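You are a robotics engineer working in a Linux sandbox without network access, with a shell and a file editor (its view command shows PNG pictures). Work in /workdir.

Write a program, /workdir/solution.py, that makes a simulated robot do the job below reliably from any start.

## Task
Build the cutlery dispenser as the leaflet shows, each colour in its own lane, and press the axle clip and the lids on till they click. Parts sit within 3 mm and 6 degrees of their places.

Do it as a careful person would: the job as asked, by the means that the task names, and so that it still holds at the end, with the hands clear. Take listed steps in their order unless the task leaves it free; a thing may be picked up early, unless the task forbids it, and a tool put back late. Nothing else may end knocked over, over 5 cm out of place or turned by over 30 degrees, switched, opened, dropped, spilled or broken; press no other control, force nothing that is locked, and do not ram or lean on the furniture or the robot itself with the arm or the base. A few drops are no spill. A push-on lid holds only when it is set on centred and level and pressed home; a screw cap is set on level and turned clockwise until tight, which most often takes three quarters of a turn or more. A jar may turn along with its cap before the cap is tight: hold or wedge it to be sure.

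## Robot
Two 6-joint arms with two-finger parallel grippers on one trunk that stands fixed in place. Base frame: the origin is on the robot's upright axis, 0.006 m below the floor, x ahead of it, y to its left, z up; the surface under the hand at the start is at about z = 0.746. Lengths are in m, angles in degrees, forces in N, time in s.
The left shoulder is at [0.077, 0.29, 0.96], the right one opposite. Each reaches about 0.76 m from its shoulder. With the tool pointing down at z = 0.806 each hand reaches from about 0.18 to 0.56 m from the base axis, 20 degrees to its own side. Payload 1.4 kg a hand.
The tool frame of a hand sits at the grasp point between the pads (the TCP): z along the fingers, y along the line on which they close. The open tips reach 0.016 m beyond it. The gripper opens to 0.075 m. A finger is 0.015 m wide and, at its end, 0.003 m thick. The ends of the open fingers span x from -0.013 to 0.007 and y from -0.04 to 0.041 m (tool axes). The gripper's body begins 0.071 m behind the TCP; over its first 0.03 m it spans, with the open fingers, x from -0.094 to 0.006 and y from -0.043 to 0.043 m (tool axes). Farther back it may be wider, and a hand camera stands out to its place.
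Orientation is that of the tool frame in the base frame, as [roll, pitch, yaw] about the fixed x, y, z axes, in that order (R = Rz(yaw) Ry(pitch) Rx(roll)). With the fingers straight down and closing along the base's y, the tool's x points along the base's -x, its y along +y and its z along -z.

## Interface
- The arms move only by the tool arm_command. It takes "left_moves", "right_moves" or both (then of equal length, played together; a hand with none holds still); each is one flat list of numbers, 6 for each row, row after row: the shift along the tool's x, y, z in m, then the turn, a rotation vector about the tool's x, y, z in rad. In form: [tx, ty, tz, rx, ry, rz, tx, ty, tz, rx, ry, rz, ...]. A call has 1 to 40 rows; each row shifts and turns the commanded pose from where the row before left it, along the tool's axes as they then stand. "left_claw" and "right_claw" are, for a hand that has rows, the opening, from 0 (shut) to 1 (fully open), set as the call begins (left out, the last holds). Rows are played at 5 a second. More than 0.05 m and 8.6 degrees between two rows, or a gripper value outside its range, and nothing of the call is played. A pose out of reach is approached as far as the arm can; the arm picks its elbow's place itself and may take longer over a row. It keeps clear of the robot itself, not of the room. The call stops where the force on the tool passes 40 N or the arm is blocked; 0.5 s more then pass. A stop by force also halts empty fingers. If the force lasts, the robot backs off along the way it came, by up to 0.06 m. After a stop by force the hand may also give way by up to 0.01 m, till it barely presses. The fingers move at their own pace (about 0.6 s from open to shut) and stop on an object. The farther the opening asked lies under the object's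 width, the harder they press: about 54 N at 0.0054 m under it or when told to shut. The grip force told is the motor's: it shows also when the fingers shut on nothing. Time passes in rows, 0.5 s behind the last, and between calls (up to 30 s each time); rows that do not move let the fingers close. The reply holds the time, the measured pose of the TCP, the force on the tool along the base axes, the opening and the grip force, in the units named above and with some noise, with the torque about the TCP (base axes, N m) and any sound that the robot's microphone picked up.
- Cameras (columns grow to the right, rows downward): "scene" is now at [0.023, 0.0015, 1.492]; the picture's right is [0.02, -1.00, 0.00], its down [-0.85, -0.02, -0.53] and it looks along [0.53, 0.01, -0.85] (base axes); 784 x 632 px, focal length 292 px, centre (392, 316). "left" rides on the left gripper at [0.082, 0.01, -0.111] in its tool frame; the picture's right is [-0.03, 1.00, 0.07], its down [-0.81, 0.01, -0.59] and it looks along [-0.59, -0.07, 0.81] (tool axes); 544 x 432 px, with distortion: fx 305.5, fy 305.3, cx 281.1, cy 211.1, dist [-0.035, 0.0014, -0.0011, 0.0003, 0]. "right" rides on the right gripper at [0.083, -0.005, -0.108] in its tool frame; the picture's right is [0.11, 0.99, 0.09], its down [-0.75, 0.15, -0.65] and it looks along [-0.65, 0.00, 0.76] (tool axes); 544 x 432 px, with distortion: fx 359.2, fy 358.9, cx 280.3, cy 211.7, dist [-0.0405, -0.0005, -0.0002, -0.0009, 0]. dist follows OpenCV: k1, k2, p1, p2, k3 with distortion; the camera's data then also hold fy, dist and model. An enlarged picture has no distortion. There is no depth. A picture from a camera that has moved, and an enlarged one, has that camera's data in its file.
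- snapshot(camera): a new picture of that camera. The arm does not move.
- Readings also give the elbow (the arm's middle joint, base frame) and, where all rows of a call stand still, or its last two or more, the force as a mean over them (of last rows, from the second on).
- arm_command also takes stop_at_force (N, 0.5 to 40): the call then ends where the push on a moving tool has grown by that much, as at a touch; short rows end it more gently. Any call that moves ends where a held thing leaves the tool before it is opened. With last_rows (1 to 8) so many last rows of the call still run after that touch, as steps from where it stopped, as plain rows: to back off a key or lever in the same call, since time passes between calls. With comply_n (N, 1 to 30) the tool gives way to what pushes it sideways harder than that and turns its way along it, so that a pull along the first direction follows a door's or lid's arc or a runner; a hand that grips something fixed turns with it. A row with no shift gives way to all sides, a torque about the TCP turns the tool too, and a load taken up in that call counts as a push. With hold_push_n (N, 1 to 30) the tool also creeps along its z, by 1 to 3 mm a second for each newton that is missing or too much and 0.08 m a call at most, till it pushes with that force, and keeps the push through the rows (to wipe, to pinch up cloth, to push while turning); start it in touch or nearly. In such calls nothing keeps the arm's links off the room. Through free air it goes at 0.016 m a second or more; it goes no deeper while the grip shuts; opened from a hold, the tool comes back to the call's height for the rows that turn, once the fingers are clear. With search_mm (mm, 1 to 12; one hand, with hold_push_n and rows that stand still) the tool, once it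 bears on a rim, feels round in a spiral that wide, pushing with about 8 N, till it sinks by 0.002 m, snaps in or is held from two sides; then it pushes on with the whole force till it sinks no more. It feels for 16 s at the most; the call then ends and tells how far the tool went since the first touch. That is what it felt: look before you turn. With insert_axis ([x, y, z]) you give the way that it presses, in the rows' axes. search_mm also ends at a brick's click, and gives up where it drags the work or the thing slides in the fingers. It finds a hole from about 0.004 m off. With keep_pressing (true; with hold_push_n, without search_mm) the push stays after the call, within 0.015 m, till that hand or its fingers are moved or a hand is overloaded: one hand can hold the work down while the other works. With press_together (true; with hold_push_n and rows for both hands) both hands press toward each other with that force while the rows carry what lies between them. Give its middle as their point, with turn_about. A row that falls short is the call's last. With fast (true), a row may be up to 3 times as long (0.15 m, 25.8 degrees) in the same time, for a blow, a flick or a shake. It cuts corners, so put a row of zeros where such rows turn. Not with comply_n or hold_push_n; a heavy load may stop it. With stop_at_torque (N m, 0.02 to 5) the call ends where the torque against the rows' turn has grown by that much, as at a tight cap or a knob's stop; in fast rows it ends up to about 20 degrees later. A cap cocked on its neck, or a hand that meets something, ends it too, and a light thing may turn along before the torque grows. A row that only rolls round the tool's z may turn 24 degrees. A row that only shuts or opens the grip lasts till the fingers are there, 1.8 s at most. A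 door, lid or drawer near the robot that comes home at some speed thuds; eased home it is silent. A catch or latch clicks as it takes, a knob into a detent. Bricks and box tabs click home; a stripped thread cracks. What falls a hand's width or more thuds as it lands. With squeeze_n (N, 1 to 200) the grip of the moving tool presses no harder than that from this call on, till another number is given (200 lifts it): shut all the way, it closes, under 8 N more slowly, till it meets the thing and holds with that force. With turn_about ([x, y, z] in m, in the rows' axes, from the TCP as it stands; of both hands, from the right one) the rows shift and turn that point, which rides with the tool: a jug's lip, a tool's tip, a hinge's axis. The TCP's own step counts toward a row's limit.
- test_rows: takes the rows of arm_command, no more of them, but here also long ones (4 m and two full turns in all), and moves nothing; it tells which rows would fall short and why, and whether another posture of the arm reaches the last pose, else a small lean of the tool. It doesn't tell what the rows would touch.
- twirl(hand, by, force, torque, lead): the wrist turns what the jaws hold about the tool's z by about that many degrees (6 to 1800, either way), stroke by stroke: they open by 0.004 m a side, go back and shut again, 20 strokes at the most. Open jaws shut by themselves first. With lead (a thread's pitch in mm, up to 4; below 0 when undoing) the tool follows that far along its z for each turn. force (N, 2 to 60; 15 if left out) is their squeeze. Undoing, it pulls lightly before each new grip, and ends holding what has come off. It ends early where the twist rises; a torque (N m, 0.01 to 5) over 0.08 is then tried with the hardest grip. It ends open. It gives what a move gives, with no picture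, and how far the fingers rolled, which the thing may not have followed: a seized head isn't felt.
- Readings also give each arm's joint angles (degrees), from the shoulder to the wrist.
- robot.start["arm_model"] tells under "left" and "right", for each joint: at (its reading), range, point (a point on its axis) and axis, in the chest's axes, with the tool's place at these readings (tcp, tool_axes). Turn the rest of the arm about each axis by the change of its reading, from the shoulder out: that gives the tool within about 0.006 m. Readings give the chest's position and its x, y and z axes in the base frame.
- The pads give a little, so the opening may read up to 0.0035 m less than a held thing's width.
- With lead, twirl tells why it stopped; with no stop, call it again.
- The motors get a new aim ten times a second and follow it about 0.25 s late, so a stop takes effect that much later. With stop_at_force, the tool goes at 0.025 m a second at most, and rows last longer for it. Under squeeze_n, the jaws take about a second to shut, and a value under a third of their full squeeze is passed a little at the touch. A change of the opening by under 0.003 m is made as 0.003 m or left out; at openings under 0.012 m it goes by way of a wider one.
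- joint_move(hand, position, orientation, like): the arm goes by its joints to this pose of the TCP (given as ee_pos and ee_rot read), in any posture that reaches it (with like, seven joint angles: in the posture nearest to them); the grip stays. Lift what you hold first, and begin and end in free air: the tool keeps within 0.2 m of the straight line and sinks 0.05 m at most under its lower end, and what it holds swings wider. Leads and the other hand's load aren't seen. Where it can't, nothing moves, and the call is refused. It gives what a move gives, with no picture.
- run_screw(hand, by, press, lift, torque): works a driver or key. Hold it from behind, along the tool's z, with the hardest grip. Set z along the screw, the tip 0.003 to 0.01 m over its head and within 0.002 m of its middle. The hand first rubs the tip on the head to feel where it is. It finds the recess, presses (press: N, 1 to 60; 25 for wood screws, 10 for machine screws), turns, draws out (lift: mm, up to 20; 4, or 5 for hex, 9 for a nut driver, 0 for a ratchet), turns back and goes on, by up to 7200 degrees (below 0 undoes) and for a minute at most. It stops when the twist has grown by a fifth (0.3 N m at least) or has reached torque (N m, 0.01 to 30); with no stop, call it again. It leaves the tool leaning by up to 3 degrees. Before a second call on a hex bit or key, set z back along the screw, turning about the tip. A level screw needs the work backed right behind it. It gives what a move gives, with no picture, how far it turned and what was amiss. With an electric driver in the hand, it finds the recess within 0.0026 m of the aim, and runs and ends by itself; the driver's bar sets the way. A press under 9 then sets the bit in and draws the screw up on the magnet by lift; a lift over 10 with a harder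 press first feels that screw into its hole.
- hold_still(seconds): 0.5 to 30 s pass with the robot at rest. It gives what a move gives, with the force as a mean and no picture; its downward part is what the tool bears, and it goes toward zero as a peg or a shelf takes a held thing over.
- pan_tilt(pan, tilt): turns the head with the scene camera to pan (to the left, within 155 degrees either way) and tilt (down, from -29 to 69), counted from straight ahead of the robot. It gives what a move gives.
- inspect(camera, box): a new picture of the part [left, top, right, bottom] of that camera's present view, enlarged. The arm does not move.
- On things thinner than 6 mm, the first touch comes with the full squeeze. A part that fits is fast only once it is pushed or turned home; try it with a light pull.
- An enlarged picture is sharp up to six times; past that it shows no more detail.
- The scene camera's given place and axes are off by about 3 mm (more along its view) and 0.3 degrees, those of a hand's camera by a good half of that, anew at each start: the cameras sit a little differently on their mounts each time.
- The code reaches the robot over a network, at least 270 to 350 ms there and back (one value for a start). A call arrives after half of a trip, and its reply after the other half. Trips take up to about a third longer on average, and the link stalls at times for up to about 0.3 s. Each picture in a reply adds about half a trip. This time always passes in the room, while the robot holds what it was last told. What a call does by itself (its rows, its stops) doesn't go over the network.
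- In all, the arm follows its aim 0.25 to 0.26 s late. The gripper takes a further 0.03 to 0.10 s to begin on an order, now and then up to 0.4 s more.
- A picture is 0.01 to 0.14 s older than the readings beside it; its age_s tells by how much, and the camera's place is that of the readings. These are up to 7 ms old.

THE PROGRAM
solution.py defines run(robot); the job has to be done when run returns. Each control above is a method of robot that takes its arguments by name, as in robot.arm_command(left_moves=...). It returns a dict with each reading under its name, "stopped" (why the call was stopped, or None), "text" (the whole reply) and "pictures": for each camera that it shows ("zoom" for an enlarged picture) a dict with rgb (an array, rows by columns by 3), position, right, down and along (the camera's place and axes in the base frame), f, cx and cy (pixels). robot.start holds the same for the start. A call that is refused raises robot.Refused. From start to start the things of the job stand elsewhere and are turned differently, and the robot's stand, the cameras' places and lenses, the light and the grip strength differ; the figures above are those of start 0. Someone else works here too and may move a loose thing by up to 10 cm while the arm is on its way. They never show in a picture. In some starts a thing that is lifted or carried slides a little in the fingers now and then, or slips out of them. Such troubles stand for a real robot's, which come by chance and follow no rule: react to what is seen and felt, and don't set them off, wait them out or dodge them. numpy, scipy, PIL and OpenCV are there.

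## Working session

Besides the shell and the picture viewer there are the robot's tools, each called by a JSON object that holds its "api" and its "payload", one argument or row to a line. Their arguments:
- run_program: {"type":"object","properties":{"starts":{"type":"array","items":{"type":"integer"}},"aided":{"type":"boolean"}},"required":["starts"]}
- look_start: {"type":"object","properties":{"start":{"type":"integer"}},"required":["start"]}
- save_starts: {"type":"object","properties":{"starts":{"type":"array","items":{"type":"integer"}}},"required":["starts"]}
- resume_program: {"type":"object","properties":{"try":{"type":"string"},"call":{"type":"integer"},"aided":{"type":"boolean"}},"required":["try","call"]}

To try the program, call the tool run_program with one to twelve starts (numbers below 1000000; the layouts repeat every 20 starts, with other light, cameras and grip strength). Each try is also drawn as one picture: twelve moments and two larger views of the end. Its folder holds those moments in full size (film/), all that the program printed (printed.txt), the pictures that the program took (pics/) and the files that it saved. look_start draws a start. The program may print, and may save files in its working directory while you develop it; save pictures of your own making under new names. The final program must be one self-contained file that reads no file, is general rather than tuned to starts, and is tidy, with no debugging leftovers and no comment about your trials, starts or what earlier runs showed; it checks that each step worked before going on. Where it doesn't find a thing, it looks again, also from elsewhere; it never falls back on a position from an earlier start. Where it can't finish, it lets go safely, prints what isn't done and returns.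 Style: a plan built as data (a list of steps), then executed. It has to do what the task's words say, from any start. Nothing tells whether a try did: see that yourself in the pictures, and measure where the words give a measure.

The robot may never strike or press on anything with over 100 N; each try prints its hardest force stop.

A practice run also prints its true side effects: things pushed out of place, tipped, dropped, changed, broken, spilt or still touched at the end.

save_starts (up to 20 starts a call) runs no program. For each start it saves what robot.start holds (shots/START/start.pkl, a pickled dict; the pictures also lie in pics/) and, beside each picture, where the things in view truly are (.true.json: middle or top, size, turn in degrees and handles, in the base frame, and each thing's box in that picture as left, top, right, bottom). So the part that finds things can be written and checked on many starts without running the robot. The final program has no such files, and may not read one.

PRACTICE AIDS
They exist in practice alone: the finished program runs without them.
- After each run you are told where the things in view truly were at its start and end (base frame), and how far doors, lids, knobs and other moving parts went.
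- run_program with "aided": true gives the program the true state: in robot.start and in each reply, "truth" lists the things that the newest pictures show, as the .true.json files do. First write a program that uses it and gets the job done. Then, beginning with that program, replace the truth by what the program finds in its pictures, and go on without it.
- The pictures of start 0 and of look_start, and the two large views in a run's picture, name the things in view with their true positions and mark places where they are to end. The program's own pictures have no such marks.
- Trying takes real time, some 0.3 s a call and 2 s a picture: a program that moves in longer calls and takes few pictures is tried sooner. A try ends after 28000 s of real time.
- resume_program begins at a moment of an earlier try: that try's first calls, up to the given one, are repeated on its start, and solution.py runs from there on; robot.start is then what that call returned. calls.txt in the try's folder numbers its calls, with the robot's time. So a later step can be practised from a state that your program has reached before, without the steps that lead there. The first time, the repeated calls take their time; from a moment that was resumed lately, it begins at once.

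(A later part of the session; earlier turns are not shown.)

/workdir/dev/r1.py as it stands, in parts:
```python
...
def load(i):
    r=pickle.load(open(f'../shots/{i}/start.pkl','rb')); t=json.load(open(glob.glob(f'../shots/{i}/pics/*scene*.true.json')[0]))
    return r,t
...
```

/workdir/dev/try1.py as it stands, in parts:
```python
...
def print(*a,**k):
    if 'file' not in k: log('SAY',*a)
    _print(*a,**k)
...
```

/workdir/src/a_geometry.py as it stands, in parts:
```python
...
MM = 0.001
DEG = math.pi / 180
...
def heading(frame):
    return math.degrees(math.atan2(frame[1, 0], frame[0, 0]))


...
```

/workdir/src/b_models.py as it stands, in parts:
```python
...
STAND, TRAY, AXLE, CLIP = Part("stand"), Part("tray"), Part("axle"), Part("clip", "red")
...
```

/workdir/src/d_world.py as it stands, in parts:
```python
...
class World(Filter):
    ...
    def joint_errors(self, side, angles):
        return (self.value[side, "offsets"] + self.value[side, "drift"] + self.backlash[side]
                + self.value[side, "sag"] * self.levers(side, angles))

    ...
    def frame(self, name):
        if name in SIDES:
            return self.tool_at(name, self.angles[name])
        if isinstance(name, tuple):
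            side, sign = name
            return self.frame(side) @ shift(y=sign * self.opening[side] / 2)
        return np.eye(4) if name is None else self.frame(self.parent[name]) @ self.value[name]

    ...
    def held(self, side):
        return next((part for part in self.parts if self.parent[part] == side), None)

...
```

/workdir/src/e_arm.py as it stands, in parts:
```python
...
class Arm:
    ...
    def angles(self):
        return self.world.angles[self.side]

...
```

```bash
cd /workdir && cat > tmp/x.py <<'E'
exec(open('/workdir/dev/lib.py').read())
run='034_start56'; last=None; out=[]
for f in sorted(glob.glob(f'/workdir/runs/{run}/v/*_1.pkl')):
    n=int(os.path.basename(f)[:3]); _,w=pickle.load(open(f,'rb')); s='left'
    if last is not None and abs(w.angles[s]-last).max()<3*DEG: continue
    if not any(os.path.exists(f'/workdir/runs/{run}/v/{n+k:03d}.view') and pickle.load(open(f'/workdir/runs/{run}/v/{n+k:03d}.view','rb'))[0]==s for k in range(3)): continue
    last=w.angles[s]; S=w.frame(STAND)
    print(n,(last/DEG).round(),'b%.2f'%(w.backlash[s][0]/DEG),(w.joint_errors(s,last)/DEG).round(1),(S[:3,3]/MM).round(1),'%.2f'%heading(S),str(w.held(s) or '')[-5:])
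E
python3 tmp/x.py | sed -E 's/ +/ /g; s/\[ /[/g; s/\. / /g' | awk '$1>100'
```

```text
101 [-43 9 90 86 89 -45.] b0.15 [-0 0.3 0.2 -5.7 0.9 1.6] [537.7 -13.4 746.5] -5.53 
116 [57 43 87 7 120 24.] b-0.15 [-0.4 0.5 0.3 -5.3 0.6 1.4] [538 -13.4 746.5] -5.52 
130 [-13 32 72 80 44 -89.] b-0.15 [-0.3 0.4 0.3 -5.7 1.1 1.6] [537.3 -13.3 746.6] -5.51 
162 [-7 31 78 69 44 -80.] b-0.15 [-0.2 0.1 0.7 -5.8 0.9 1.6] [534.6 -13.9 747.2] -5.56 
189 [-44 10 89 86 90 -45.] b0.15 [-0 -0.1 0.7 -5.9 0.6 1.5] [535 -13.5 747.4] -5.62 
190 [6 21 136 -41 89 -1.] b-0.14 [-0.1 -0 0.7 -5.3 0.5 1.6] [536.3 -13.5 747.7] -5.55 
193 [43 52 60 10 124 15.] b-0.14 [-0.3 0.1 0.8 -5.4 0.5 1.5] [535.8 -13.6 747.8] -5.56 azine
195 [43 54 63 4 123 14.] b0.03 [0.1 0.1 0.8 -5.2 0.6 1.6] [535.9 -14 747.8] -5.59 azine
202 [43 55 59 6 123 14.] b0.07 [0.1 0.1 0.8 -5.1 0.7 1.5] [535.8 -13.7 747.7] -5.56 
204 [-44 9 90 86 89 -45.] b0.15 [0.1 -0 0.6 -5.8 0.7 1.6] [535.8 -13.6 747.7] -5.55 
205 [-11 20 124 -17 70 -13.] b-0.15 [-0.3 0.1 0.5 -5.3 0.8 1.5] [536.4 -13.6 747.7] -5.54 
208 [37 44 66 20 116 16.] b-0.13 [-0.1 0.1 0.7 -5.2 0.5 1.5] [536.5 -13.6 747.7] -5.53 azine
210 [37 46 71 12 115 15.] b0.03 [0 0.1 0.7 -5.2 0.6 1.6] [536.6 -13.7 747.7] -5.52 azine
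214 [37 47 67 15 117 15.] b0.03 [0 0.1 0.7 -5.2 0.6 1.5] [536.9 -14 747.7] -5.48 
215 [-43 9 91 86 89 -45.] b0.15 [0.1 0 0.6 -5.8 0.7 1.7] [536.9 -14 747.7] -5.48 
216 [15 29 106 -4 100 6.] b-0.13 [-0.2 0.1 0.5 -5.3 0.6 1.6] [537 -13.7 747.6] -5.47 
219 [28 56 41 36 107 12.] b-0.13 [-0.1 0.3 0.7 -5.2 0.5 1.6] [537 -13.6 747.5] -5.47 azine
221 [27 55 51 26 106 11.] b-0.08 [-0.1 0.3 0.8 -5.2 0.8 1.6] [537.1 -13.6 747.5] -5.47 azine
231 [27 55 44 33 106 12.] b0.15 [0.4 0.2 0.9 -5 0.6 1.5] [537.2 -13.6 747.5] -5.44 azine
233 [27 55 53 24 106 12.] b0.15 [0.4 0.3 0.9 -5.2 0.6 1.6] [537.2 -13.6 747.5] -5.45 azine
247 [27 56 56 21 108 11.] b-0.06 [0.2 0.3 0.8 -5.3 0.5 1.6] [537 -13.5 747.9] -5.50 azine
251 [27 54 50 25 107 11.] b-0.03 [0.3 0.3 0.9 -5.2 0.6 1.5] [537 -13.6 747.9] -5.49 
255 [-44 9 91 85 89 -45.] b0.15 [0.2 -0.2 0.8 -5.9 0.7 1.7] [537.2 -13.6 747.7] -5.48 
257 [20 13 106 49 30 -72.] b-0.15 [-0.1 -0.1 0.9 -5.8 0.9 1.7] [537.2 -13.6 747.7] -5.48 
259 [22 13 114 34 26 -65.] b-0.15 [-0.1 -0.1 0.8 -5.8 0.9 1.6] [537.2 -13.6 747.6] -5.48 
261 [25 14 116 26 27 -59.] b-0.15 [-0.2 -0.1 0.7 -5.8 0.9 1.6] [537.2 -13.6 747.7] -5.48 
263 [30 42 70 17 109 11.] b0.15 [0.2 -0 1 -5.3 0.7 1.6] [537.2 -13.7 747.7] -5.47 n lid
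265 [29 43 77 5 110 11.] b0.15 [0.1 -0.1 1 -5.3 0.6 1.6] [537.3 -13.8 747.7] -5.46 n lid
269 [29 42 74 10 110 11.] b0.15 [0.1 -0 1 -5.2 0.7 1.6] [537.4 -14 747.7] -5.43 
271 [24 47 63 15 93 0.] b0.15 [0.2 0 0.9 -5.3 0.7 1.6] [537.3 -13.6 747.7] -5.47 
279 [3 52 35 74 38 -62.] b-0.15 [-0.2 0.1 0.9 -5.9 1.2 1.6] [537.5 -13.5 747.6] -5.50 
285 [-1 17 125 48 7 -96.] b-0.15 [-0.1 -0.2 0.9 -6.1 1.1 1.5] [537.3 -13.3 747.5] -5.43 
287 [3 52 36 74 37 -62.] b-0.15 [-0.1 0.1 1 -6 1.1 1.5] [537.3 -13.1 747.6] -5.46 
313 [15 57 30 63 43 -47.] b-0.15 [-0.2 0.2 1.3 -6 1.3 1.7] [537.3 -13.3 747.5] -5.47 
333 [-44 10 89 87 89 -45.] b0.11 [0.2 -0.2 1.2 -6.3 0.6 1.5] [537.4 -13.4 747.1] -5.49 
```

```bash
cd /workdir && wc -l src/*.py && cat src/h_builder.py src/i_plan.py
```

```text
   229 src/a_geometry.py
   213 src/b_models.py
   357 src/c_vision.py
   349 src/d_world.py
   180 src/e_arm.py
   349 src/f_planner.py
   120 src/g_eyes.py
   517 src/h_builder.py
    62 src/i_plan.py
  2376 total


# ---------------------------------------------------------------- the work

FINGERTIPS = box((-12, 12), (-12, 12), [10]) * MM
ONE_SIDE_FIRST = ((-2.5, -2, 6), (-2.5, -2, -4), (-2, 6, -5), (-1, 3, -9))


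class Builder:
    """Carries out the steps of the plan."""

    def __init__(self, robot):
        self.robot = robot
        self.world = World(robot.start)
        self.eyes, self.planner = Eyes(robot, self.world), Planner(self.world)
        self.arms = {side: Arm(robot, self.world, side) for side in SIDES}
        self.lanes, self.turned, self.grips = {}, {}, {}

    # ---- getting ready

    def survey(self, stand):
        """Finds the kit and reads the lanes' colours."""
        if "scene camera" not in self.world.value:
            for arm in self.arms.values():
                arm.jump(resting(arm.side))
            self.robot.pan_tilt(pan=0, tilt=55)
            self.eyes.view("scene")
        self.seek(stand)
        self.lanes = self.eyes.lanes()

    def seek(self, *parts):
        """Looks for parts from the head and, as long as one is missing, with the hands' cameras."""
        world = self.world
        self.take_stock()
        for y, x in itertools.product((0.35, 0.1, -0.1, -0.35), (0.42, 0.6)):
            missing = [part for part in parts if not world.knows(part)]
            view = missing and self.look_down(self.arms[SIDES[y < 0]], (x, y, 0.76), 35 - 100 * abs(y), 30, 0.38)
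            for part in missing if view else ():
                self.eyes.locate(part, [view])
        for part in parts:
            if not world.knows(part):
                raise Setback(f"the {part} is not to be seen")

    def look_down(self, arm, point, yaw, tilt, distance):
        """A hand's picture of a point, if it can take one. The yaw counts toward the other hand."""
        self.park(self.arms[other(arm.side)])
        target = self.planner.viewpoint(arm.side, np.array([point]), inward(arm.side) * yaw, tilt, distance, self.world.parts)
        if target is None:
            return None
        arm.travel(self.planner.route(arm.side, target))
        return self.eyes.view(arm.side)

    def take_stock(self):
        """Looks whether the loose parts are where they were, and seeks those that are not."""
        world = self.world
        for arm in self.arms.values():
            self.park(arm)
        loose = [part for part in world.parts if world.parent[part] == "table"]
        views = loose and [self.eyes.view("scene", np.vstack([self.eyes.corners(part) for part in loose]))]
        for part in loose:
            score = self.eyes.rematch(views, part, NUDGED)
            if score is not None and score < 0.6:
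                world.forget(part)
        views = len(world.parts) < len(KIT) and self.eyes.overview()
        for part in KIT:
            if part not in world.parent:
                self.eyes.locate(part, views)

    def calibrate(self, arm):
        """Learns an arm's errors from how its camera sees the fingers and the kit."""
        world, side = self.world, arm.side
        middle = carry(world.frame(STAND), [0, 0, 0.05])
        for aside, yaw, tilt, distance in ((0, 25, 28, 0.4), (0, 60, 15, 0.33), (0.15, -5, 20, 0.36)):
            view = self.look_down(arm, middle - [0, inward(side) * aside, 0], yaw, tilt, distance)
            if view:
                world.fit([view], [(side, 1), (side, -1)])
                world.fit([view], world.parts)
        world.first_places = {part: world.value[part] for part in world.parts}

    def park(self, arm):
        if gap(arm.tool, resting(arm.side))[0] > 0.05 and not self.world.held(arm.side):
            arm.travel(self.planner.route(arm.side, resting(arm.side)))

    # ---- where parts belong

    def seat(self, part):
        """The frame that the part has in the finished dispenser."""
        world, lane = self.world, self.lanes.get(part.colour, 0)
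        base, place = world.frame(STAND), {
            "tray": (TRAY_X, 0, TRAY_Z),
            "lever": (BORE_X, lane, BORE_Z),
            "axle": (BORE_X, -SIDE, BORE_Z),
            "clip": (BORE_X, SIDE + 4.8, 55.2),
            "magazine": ((POCKET_FRONT + POCKET_BACK) / 2, lane, DECK + 0.8),
            "lid": (0, 0, MAGAZINE_HEIGHT - LID_SKIRT)}[part.kind]
        if part.kind == "lid":
            base = world.frame(Part("magazine", part.colour))
        return base @ world.sized(shift(*place)) @ self.turned.get(part, pose())

    def short_of_seat(self, part, distance):
        return self.seat(part) @ shift(*np.multiply(HANDLING[part.kind].way_out, distance))

    def depth(self, part):
        return HANDLING[part.kind].depth * self.world.scale * MM

    def way_to_go(self, part):
        return step_between(self.seat(part), self.world.frame(part))[:3] @ HANDLING[part.kind].way_out

    def has_entered(self, part):
        to_go = self.way_to_go(part)
        return to_go < self.depth(part) and gap(self.short_of_seat(part, to_go), self.world.frame(part))[0] < 0.01

    def is_seated(self, part, lenience=1.0):
        handling = HANDLING[part.kind]
        gaps = [gap(self.seat(part) @ likeness, self.world.frame(part)) for likeness in handling.likenesses]
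        return any(distance < handling.leeway * MM * lenience and angle < 5 * DEG * lenience for distance, angle in gaps)

    def insist_on_seat(self, part):
        if not self.is_seated(part):
            raise Setback(f"the {part} is not in its place")

    # ---- taking parts

    def seating(self, part, spare):
        """The part's frame when it is let go, one for the hand's way out, and those before it enters."""
        there, before, dip = self.short_of_seat(part, spare), self.depth(part) + 0.02, HANDLING[part.kind].dip
        return [there, raised(there, 0.035), *[self.short_of_seat(part, before) @ spin(x=roll) for roll in {dip, -dip}]]

    def present_hold(self, side):
        return Hold(0, side, self.grips[side].slid_to(self.world, self.world.value[self.world.held(side)]), pose())

    def ways_to_hold(self, part, spare):
        """The holds in which the part can be had now, and those in which it can be seated."""
        world, planner, side = self.world, self.planner, self.world.parent.get(part)
        if side not in SIDES or not world.knows(STAND):
            self.seek(STAND, part)
        seating = self.seating(part, spare)
        if side not in SIDES:
            return planner.takes(part), planner.holds(part, seating)
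        present = self.present_hold(side)
        return [present], planner.holds(part, seating, [present.grip], [side]) or planner.holds(part, seating)

    def fetch(self, part, spare=0.0):
        """Gets the part into a hand that can seat it, if need be by way of the other hand or a board."""
        for _ in range(3):
            takes, puts = self.ways_to_hold(part, spare)
            if not takes or not puts:
                break
            relay = self.planner.relay(part, takes, puts)
            if relay:
                holds, likeness = relay
                self.turned[part] = self.turned.get(part, pose()) @ likeness
                self.pick_up(part, holds[0])
                for hold in holds[1:]:
                    self.hand_over(part, hold)
                return self.arms[holds[-1].side]
            take, frame = self.planner.stopover(part, takes, puts, FACES[part.kind])
            self.pick_up(part, take)
            self.set_down(self.arms[take.side], frame)
        raise Setback(f"no grip serves for the {part}")

    def pick_up(self, part, hold):
        if self.world.parent[part] != hold.side:
            self.lift(self.grasp(part, hold))

    def set_down(self, arm, frame):
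        world, part = self.world, self.world.held(arm.side)

        def target(height):
            return raised(frame, height) @ inverse(world.value[part])

        self.park(self.arms[other(arm.side)])
        arm.travel(self.planner.route(arm.side, target(0.02)), pace=0.025)
        self.watch(arm, part)
        arm.glide(target(0.004), 0.004)
        arm.settle(target(0.002), FINGERTIPS, np.eye(3), 1.5 * MM)
        for height in (-0.001, -0.003, -0.005):
            arm.glide(target(height), 0.002, Arm.NO_THRUST)
            if arm.tool[2, 3] > target(height + 0.002)[2, 3]:
                break
        self.let_go(arm, "table")
        world.place(part, frame, FOUND)
        arm.glide(drawn_up(arm.tool, 0.045), 0.005)

    def grasp(self, part, hold):
        world, arm, grip = self.world, self.arms[hold.side], hold.grip

        def target(height):
            return drawn_up(world.frame(part) @ grip.swing(world, hold.skew) @ grip.tool(world), height)

        world.reframe(part, hold.likeness)
        self.park(self.arms[other(arm.side)])
        arm.travel(self.planner.route(arm.side, target(0.04)), grip.opening(world))
        for height, doubt in ((0.03, 3), (0.005, 0.5)):
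            views = [self.eyes.view(arm.side)]
            world.fit(views, [known for known in world.parts if known != part])
            world.unsettle(part, spreads((doubt, doubt, 0.3), (0.2, 0.2, doubt)))
            if (self.eyes.match(views, part) or 0) < world.GOOD_MATCH:
                world.forget(part)
                raise Setback(f"the {part} is not where it was")
            arm.glide(target(height))
        self.eyes.match([self.eyes.view(arm.side)], part)
        arm.settle(target(0), FINGERTIPS, np.eye(3), 1.2 * MM)
        world.reframe(part, grip.swing(world, hold.skew))
        self.close_on(arm, part, grip)
        return arm

    def lift(self, arm):
        world, start = self.world, arm.tool
        for height in (0.008, 0.02, 0.04):
            arm.glide(raised(start, height), thrust=Arm.NO_THRUST)
        if gap(arm.tool, raised(start, 0.04))[0] > 0.005:
            arm.glide(raised(start, 0.05), thrust=Arm.NO_THRUST)
        for loose in world.parts:
            if world.parent[loose] == "table" and gap(world.frame(loose), arm.tool)[0] < 0.3 and loose != STAND:
                world.unsettle(loose, spreads((1.5, 1.5, 0), (0, 0, 0.5)))

    def hand_over(self, part, hold):
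        world, planner, grip = self.world, self.planner, hold.grip
        giver, taker = self.arms[other(hold.side)], self.arms[hold.side]

        def target(distance):
            return drawn_back(world.frame(part) @ grip.tool(world), distance)

        self.park(taker)
        world.reframe(part, hold.likeness)
        meeting = planner.meeting(giver.side, part, inverse(world.value[part]), grip.tool(world))
        if meeting is None:
            raise Setback("the hands cannot meet")
        giver.travel(planner.route(giver.side, meeting), pace=0.025)
        taker.travel(planner.route(taker.side, target(0.05)), grip.opening(world))
        for distance in (0.025, 0.004, 0):
            self.eyes.rematch_held([self.eyes.view(side) for side in SIDES], part)
            if not planner.go_together(giver.side, part, giver.tool, target(0), grip):
                raise Setback(f"the {part} has slid")
            if distance:
                taker.glide(target(distance))
        taker.settle(target(0), FINGERTIPS, np.eye(3), MM)
        self.close_on(taker, part, grip)
        giver.set_fingers(self.grips[giver.side].opening(world))
        giver.load = Arm.EMPTY
        giver.glide(drawn_back(giver.tool, 0.05))
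        self.park(giver)

    def close_on(self, arm, part, grip):
        world, handling = self.world, HANDLING[part.kind]
        arm.set_fingers(0, handling.squeeze)
        if not grip.fits(world, arm.opening):
            arm.set_fingers(grip.opening(world))
            if world.parent[part] == "table":
                world.forget(part)
            raise Setback(f"the fingers missed the {part}")
        world.attach(part, arm.side)
        world.unsettle(part, spreads((1, 3, 1), 2.5), arm.tool)
        pads = world.frame(part) @ grip.tool(world)
        squared = [1, 3, 5]
        rates = np.linalg.solve(twists(pads), twists(world.frame(part))) @ world.picker(part)
        world.observe(rates[squared], step_between(pads, arm.tool)[squared], spreads(0.5, 1)[squared])
        self.grips[arm.side] = grip
        arm.load = handling.weight, carry(world.value[part], part.shape.middle * world.scale)

    def let_go(self, arm, carrier):
        world, part = self.world, self.world.held(arm.side)
        if arm.pressure.any():
            arm.push(arm.tool, *Arm.NO_THRUST)
        world.attach(part, carrier)
        world.unsettle(part, spreads(1, 0.001 / part.shape.radius / DEG))
        arm.set_fingers(self.grips[arm.side].opening(world))
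        arm.load = Arm.EMPTY

    # ---- seating parts

    def post_lookout(self, arm, part, spare):
        """Sets the free hand where its camera sees the held part from the side."""
        world, helper, held = self.world, self.arms[other(arm.side)], inverse(self.world.value[part])
        sense = inward(helper.side)
        yaw = sense * min((sense * heading(arm.tool @ spin(z=90)) + 45) % 180 - 45, 75)
        points = carry(self.short_of_seat(part, self.depth(part) + 0.015), HANDLING[part.kind].leading * world.scale * MM)
        busy = [raised(self.short_of_seat(part, spare), height) @ held for height in (0, 0.035)]
        target = self.planner.viewpoint(helper.side, points, yaw, 35, 0.25, [part], busy)
        if target is not None:
            helper.travel(self.planner.route(helper.side, target), FULL_OPENING)

    def look_at_work(self, part):
        """Pictures of a part from all cameras, each camera placed by what is already built."""
        world, views = self.world, self.eyes.views_of(part)
        world.unsettle(STAND, spreads((0.3, 0.3, 0.05), (0.01, 0.01, 0.05)))
        built = [known for known in world.parts if STAND in (known, world.parent[known]) and known != part]
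        if world.fit(views, built).get(STAND, 1) < world.SURE_MATCH and self.eyes.rematch(views, STAND, NUDGED) < 0.45:
            world.forget(STAND)
            raise Setback(f"the {STAND} is not where it was")
        return views

    def watch(self, arm, part):
        """Looks at the held part, which may have slid in the fingers, and at where it is to go."""
        self.world.unsettle(part, SLID / 15, arm.tool)
        self.eyes.rematch_held(self.look_at_work(part), part)

    def aim(self, part, frame):
        """The tool's frame with the held part at this one, the points that matter, and how much each way does."""
        world, handling = self.world, HANDLING[part.kind]
        way, held = frame[:3, :3] @ handling.way_out, world.value[part]
        return frame @ inverse(held), carry(held, handling.leading * world.scale * MM), np.eye(3) - 0.6 * np.outer(way, way)

    def line_up(self, arm, part, offset):
        """Brings the held part to an offset from the mouth of its seat."""
        tolerance = HANDLING[part.kind].tolerance * MM

        def aim(berth=0.0):
            return self.aim(part, self.short_of_seat(part, self.depth(part)) @ offset @ shift(y=berth * MM))

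        arm.glide(aim(HANDLING[part.kind].berth)[0], 0.005)
        for _ in range(3):
            self.watch(arm, part)
            if arm.correction(*aim())[0] < 1.3 * tolerance:
                break
            arm.settle(*aim(), tolerance)

    def guide(self, arm, part, frame, force=(0, 0, 0)):
        """Moves the held part toward a frame, where it may touch, and adds a force along its axes."""
        target, points, weights = self.aim(part, frame)
        thrust = frame[:3, :3] @ force, points.mean(0)
        distance, angle = gap(arm.tool, target)
        if distance > 0.011 or angle > 2 * DEG:
            arm.glide(target, 0.004, thrust)
        else:
            arm.nudge(arm.correction(target, points, weights)[1], thrust)

    def slide_in(self, arm, part, spare, aside=pose()):
        """Slides the held part on until a spare distance is left. Where it sticks, it is centred and wiggled."""
        handling, depth, stalls = HANDLING[part.kind], self.depth(part), 0
        way_out, centring = np.array(handling.way_out), np.zeros(3)
        while self.way_to_go(part) > spare + (1.5 if stalls else 0.5) * MM:
            if stalls == 6:
                return False
            to_go = self.way_to_go(part)
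            stride = 0.005 if stalls else np.clip(depth - to_go, 0.005, 0.007 + depth / 15)
            off_line = step_between(self.short_of_seat(part, to_go) @ aside, self.world.frame(part))[:3] / MM
            centring = np.clip(centring - 0.3 * np.clip(off_line, -3, 3), -2.5, 2.5) * (stalls > 0 and part != AXLE)
            urge = min(stalls, 4) * (0.3 * (stalls > 1) * handling.sideways(stalls) + (0.4 + 3 * depth) * way_out)
            self.guide(arm, part, self.short_of_seat(part, max(to_go - stride, spare - 0.002)) @ aside, centring - urge)
            if stalls == 5 or (stalls > 1 and part == AXLE):
                self.watch(arm, part)
            stalls = stalls + 1 if self.way_to_go(part) > to_go - max(MM, 0.3 * min(stride, to_go - spare)) else 0
        return True

    def insert(self, arm, part, spare=0.0):
        """Lines the held part up with its seat and slides it in, up to a spare distance."""
        world, handling, depth = self.world, HANDLING[part.kind], self.depth(part)
        way_out = np.array(handling.way_out)
        outward = np.sign(self.seat(part)[:2, 1] @ (self.seat(part)[:2, 3] - arm.chain.points[0, :2]))
        if handling.dip:
            entry = [shift(*np.array([x, y * outward, z]) * MM) @ spin(x=-handling.dip * outward) for x, y, z in ONE_SIDE_FIRST]
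        else:
            entry = [shift(*way_out * out * MM) for out in (4, -1, -5)]
        start = self.aim(part, self.short_of_seat(part, depth + 0.014) @ entry[0] @ shift(y=2 * handling.berth * MM))[0]
        headroom = next((height for height in (0.026, 0.013) if self.planner.can_go(arm.side, raised(start, height))), 0)
        arm.travel(self.planner.route(arm.side, raised(start, headroom)), pace=0.025)
        self.post_lookout(arm, part, spare)
        for tried in range(4):
            aside = shift(*handling.sideways(tried) * handling.tolerance * MM * (tried > 0))
            self.watch(arm, part)
            if not self.planner.can_seat(arm.side, part, self.short_of_seat(part, spare)):
                raise Setback(f"the {part} has slid too far")
            self.line_up(arm, part, aside @ entry[0])
            for offset in entry[1:]:
                self.guide(arm, part, self.short_of_seat(part, depth) @ aside @ offset)
            if self.slide_in(arm, part, spare + handling.catch * MM, aside):
                return
            self.guide(arm, part, self.short_of_seat(part, depth + 0.014))
            world.unsettle(part, SLID / 2, arm.tool)
        raise Setback(f"the {part} does not go in")

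    def centre(self, arm, part):
        """Shifts the held part to the middle of the play that its seat leaves."""
        for _ in range(3):
            self.watch(arm, part)
            if arm.correction(*self.aim(part, self.seat(part)))[0] < 0.7 * HANDLING[part.kind].leeway * MM:
                break
            self.guide(arm, part, self.short_of_seat(part, max(self.way_to_go(part), 0) + 2 * MM))
            self.slide_in(arm, part, 0)

    def find_again(self, part):
        """Looks at a part that has been let go."""
        if (self.eyes.rematch(self.look_at_work(part), part, FALLEN) or 0) < self.world.GOOD_MATCH:
            self.world.forget(part)
            raise Setback(f"the {part} is not where it was let go")

    def check(self, arm, part):
        """Draws the open hand up and looks whether the part sits in its place."""
        arm.glide(drawn_up(arm.tool, 0.035))
        self.find_again(part)
        self.insist_on_seat(part)

    def put_in(self, part):
        arm = self.fetch(part)
        self.insert(arm, part)
        self.centre(arm, part)
        self.let_go(arm, STAND)
        self.check(arm, part)

    def confirm(self, part):
        """Looks whether a part that only lies in its place is still there, and puts it back if it is not."""
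        self.seek(STAND, part)
        if self.world.parent[part] == STAND:
            self.find_again(part)
        if not self.is_seated(part, lenience=1.2):
            self.put_in(part)

    def thread(self, part):
        """Leads the axle by its shaft until it stays in the bores, and from there on by its head."""
        world, spare = self.world, 0.56 * self.depth(part)
        if not world.knows(STAND):
            self.seek(STAND)
        if world.parent.get(part) != STAND:
            arm = self.fetch(part, spare)
            self.insert(arm, part, spare)
            self.let_go(arm, STAND)
            arm.glide(drawn_up(arm.tool, 0.035))
        here = world.frame(part)
        self.turned[part] = self.turned[part] @ spin(y=step_between(self.seat(part), here)[4] / DEG)
        holds = self.planner.holds(part, [here, raised(here, 0.04), *self.seating(part, 0)[:2]])
        if not holds:
            raise Setback(f"no grip serves for the {part}")
        self.turned[part] = self.turned[part] @ holds[0].likeness
        arm = self.grasp(part, holds[0])
        self.slide_in(arm, part, -0.003)
        self.let_go(arm, STAND)
        self.check(arm, part)

    # ---- pressing

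    def bear_down(self, arm, target, point):
        """Presses harder and harder until there is a click. One that comes between two calls is not heard."""
        with contextlib.suppress(Setback):
            for force in (4, 9, 14, 19, 24, 28, 32):
                if not arm.heard_click:
                    arm.push(target, -force * UP, point)
            arm.push(arm.tool, np.zeros(3), point, rows=6)

    def snap_on(self, part):
        """Presses the clip on with the hand that holds it."""
        arm = self.fetch(part)
        arm.heard_click = False
        try:
            self.insert(arm, part)
        except Setback:
            if not arm.heard_click:
                raise
        held = self.world.value[part]
        self.bear_down(arm, self.seat(part) @ inverse(held), carry(held, [0, 0, 0.01]))
        if not arm.heard_click:
            self.watch(arm, part)
            self.insist_on_seat(part)
        self.let_go(arm, STAND)
        arm.glide(drawn_up(arm.tool, 0.035))

    def press_on(self, part):
        """Sets a lid on its magazine, and presses on its middle with the fingertips."""
        world, planner = self.world, self.planner
        arm = self.fetch(part)
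        self.insert(arm, part)
        self.let_go(arm, Part("magazine", part.colour))
        arm.glide(drawn_up(arm.tool, 0.035))
        self.find_again(part)
        holds = planner.holds(part, self.seating(part, 0)[:2], PRESSES)
        if not holds:
            raise Setback(f"no hand reaches the {part}")
        hold = min(holds, key=lambda hold: hold.cost + (hold.side != arm.side))
        arm, tool = self.arms[hold.side], hold.likeness @ hold.grip.tool(world)
        self.park(self.arms[other(arm.side)])
        arm.travel(planner.route(arm.side, raised(world.frame(part), 0.025) @ tool))
        arm.set_fingers(0.022)
        self.find_again(part)
        arm.glide(raised(world.frame(part), 0.003) @ tool)
        arm.heard_click = False
        self.bear_down(arm, self.seat(part) @ tool, FINGER_CORNER)
        arm.glide(drawn_up(arm.tool, 0.035))
        self.find_again(part)
        if not arm.heard_click:
            self.insist_on_seat(part)

    # ---- when things go wrong

    def recover(self):
        """Brings both hands clear of the work, with what they still hold."""
        world = self.world
        for arm in self.arms.values():
            part = world.held(arm.side)
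            if part:
                arm.set_fingers(0, HANDLING[part.kind].squeeze)
                if not self.grips[arm.side].fits(world, arm.opening):
                    world.forget(part)
                    arm.load = Arm.EMPTY
                elif part == AXLE and world.knows(STAND) and self.has_entered(part):
                    arm.glide(self.aim(part, self.short_of_seat(part, self.depth(part) + 0.015))[0], 0.004, Arm.NO_THRUST)
            self.withdraw(arm)

    def withdraw(self, arm):
        """Moves a hand that is close to something the way that gains it most room."""
        world, planner, obstacles = self.world, self.planner, self.planner.obstacles(arm.side)

        def room(frame):
            postures = np.linspace(arm.angles, world.posture(arm.side, frame), 4)[1:]
            reached = arm.chain.slack(postures[-1]) > 0
            return sum(planner.room_along(arm.side, posture[None], obstacles) for posture in postures) if reached else -1

        if planner.room_along(arm.side, arm.angles[None], obstacles) < 0.015 or arm.tool[2, 3] < 0.82:
            ways = [raised(arm.tool, 0.04), drawn_up(arm.tool, 0.04), drawn_back(arm.tool, 0.04), shift(-0.03, 0, 0.02) @ arm.tool]
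            arm.glide(max(ways, key=room), thrust=Arm.NO_THRUST)

    def unload(self, arm):
        """Sets down what a hand still holds."""
        part = self.world.held(arm.side)
        if part:
            faces = FACES[part.kind] + [pose(self.world.frame(part)[:3, :3])]
            self.set_down(arm, self.planner.stopover(part, [self.present_hold(arm.side)], [], faces)[1])


# ---------------------------------------------------------------- the plan

TRIES = 6


@dataclass(frozen=True)
class Step:
    action: str
    subject: object

    def __str__(self):
        return f"{self.action.replace('_', ' ')} the {self.subject}"


def preparation(arms):
    return [Step("survey", STAND), *[Step("calibrate", arm) for arm in arms]]


def assembly(lanes):
    """The leaflet's steps. The magazines come from the left, so the farthest lane is filled first."""
    return [Step("put_in", TRAY),
            *[Step("put_in", lever) for lever in LEVERS],
            *[Step("confirm", part) for part in (TRAY, *LEVERS)],
            Step("thread", AXLE),
            Step("snap_on", CLIP),
            *[Step("put_in", magazine) for magazine in sorted(MAGAZINES, key=lambda part: lanes.get(part.colour, 0))],
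            *[Step("press_on", lid) for lid in LIDS],
            Step("confirm", TRAY)]


def clearing_up(arms):
    return [Step(action, arm) for action in ("unload", "park") for arm in arms]


def carry_out(builder, step):
    """Tries a step until it has worked, and tells whether it has."""
    troubles = Setback, builder.robot.Refused
    for _ in range(TRIES):
        try:
            getattr(builder, step.action)(step.subject)
            return True
        except troubles as trouble:
            print(f"{step}: {trouble}")
            with contextlib.suppress(*troubles):
                builder.recover()
    return False


def work_off(builder, steps):
    """Carries steps out in their order until one fails, and returns those that are left."""
    return list(itertools.dropwhile(functools.partial(carry_out, builder), steps))


def run(robot):
    builder = Builder(robot)
    arms = builder.arms.values()
    undone = work_off(builder, preparation(arms))
    undone += assembly(builder.lanes) if undone else work_off(builder, assembly(builder.lanes))
    undone += [step for step in clearing_up(arms) if not carry_out(builder, step)]
    print("Not done: " + "; ".join(map(str, undone)) if undone else "The dispenser is built.")
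```

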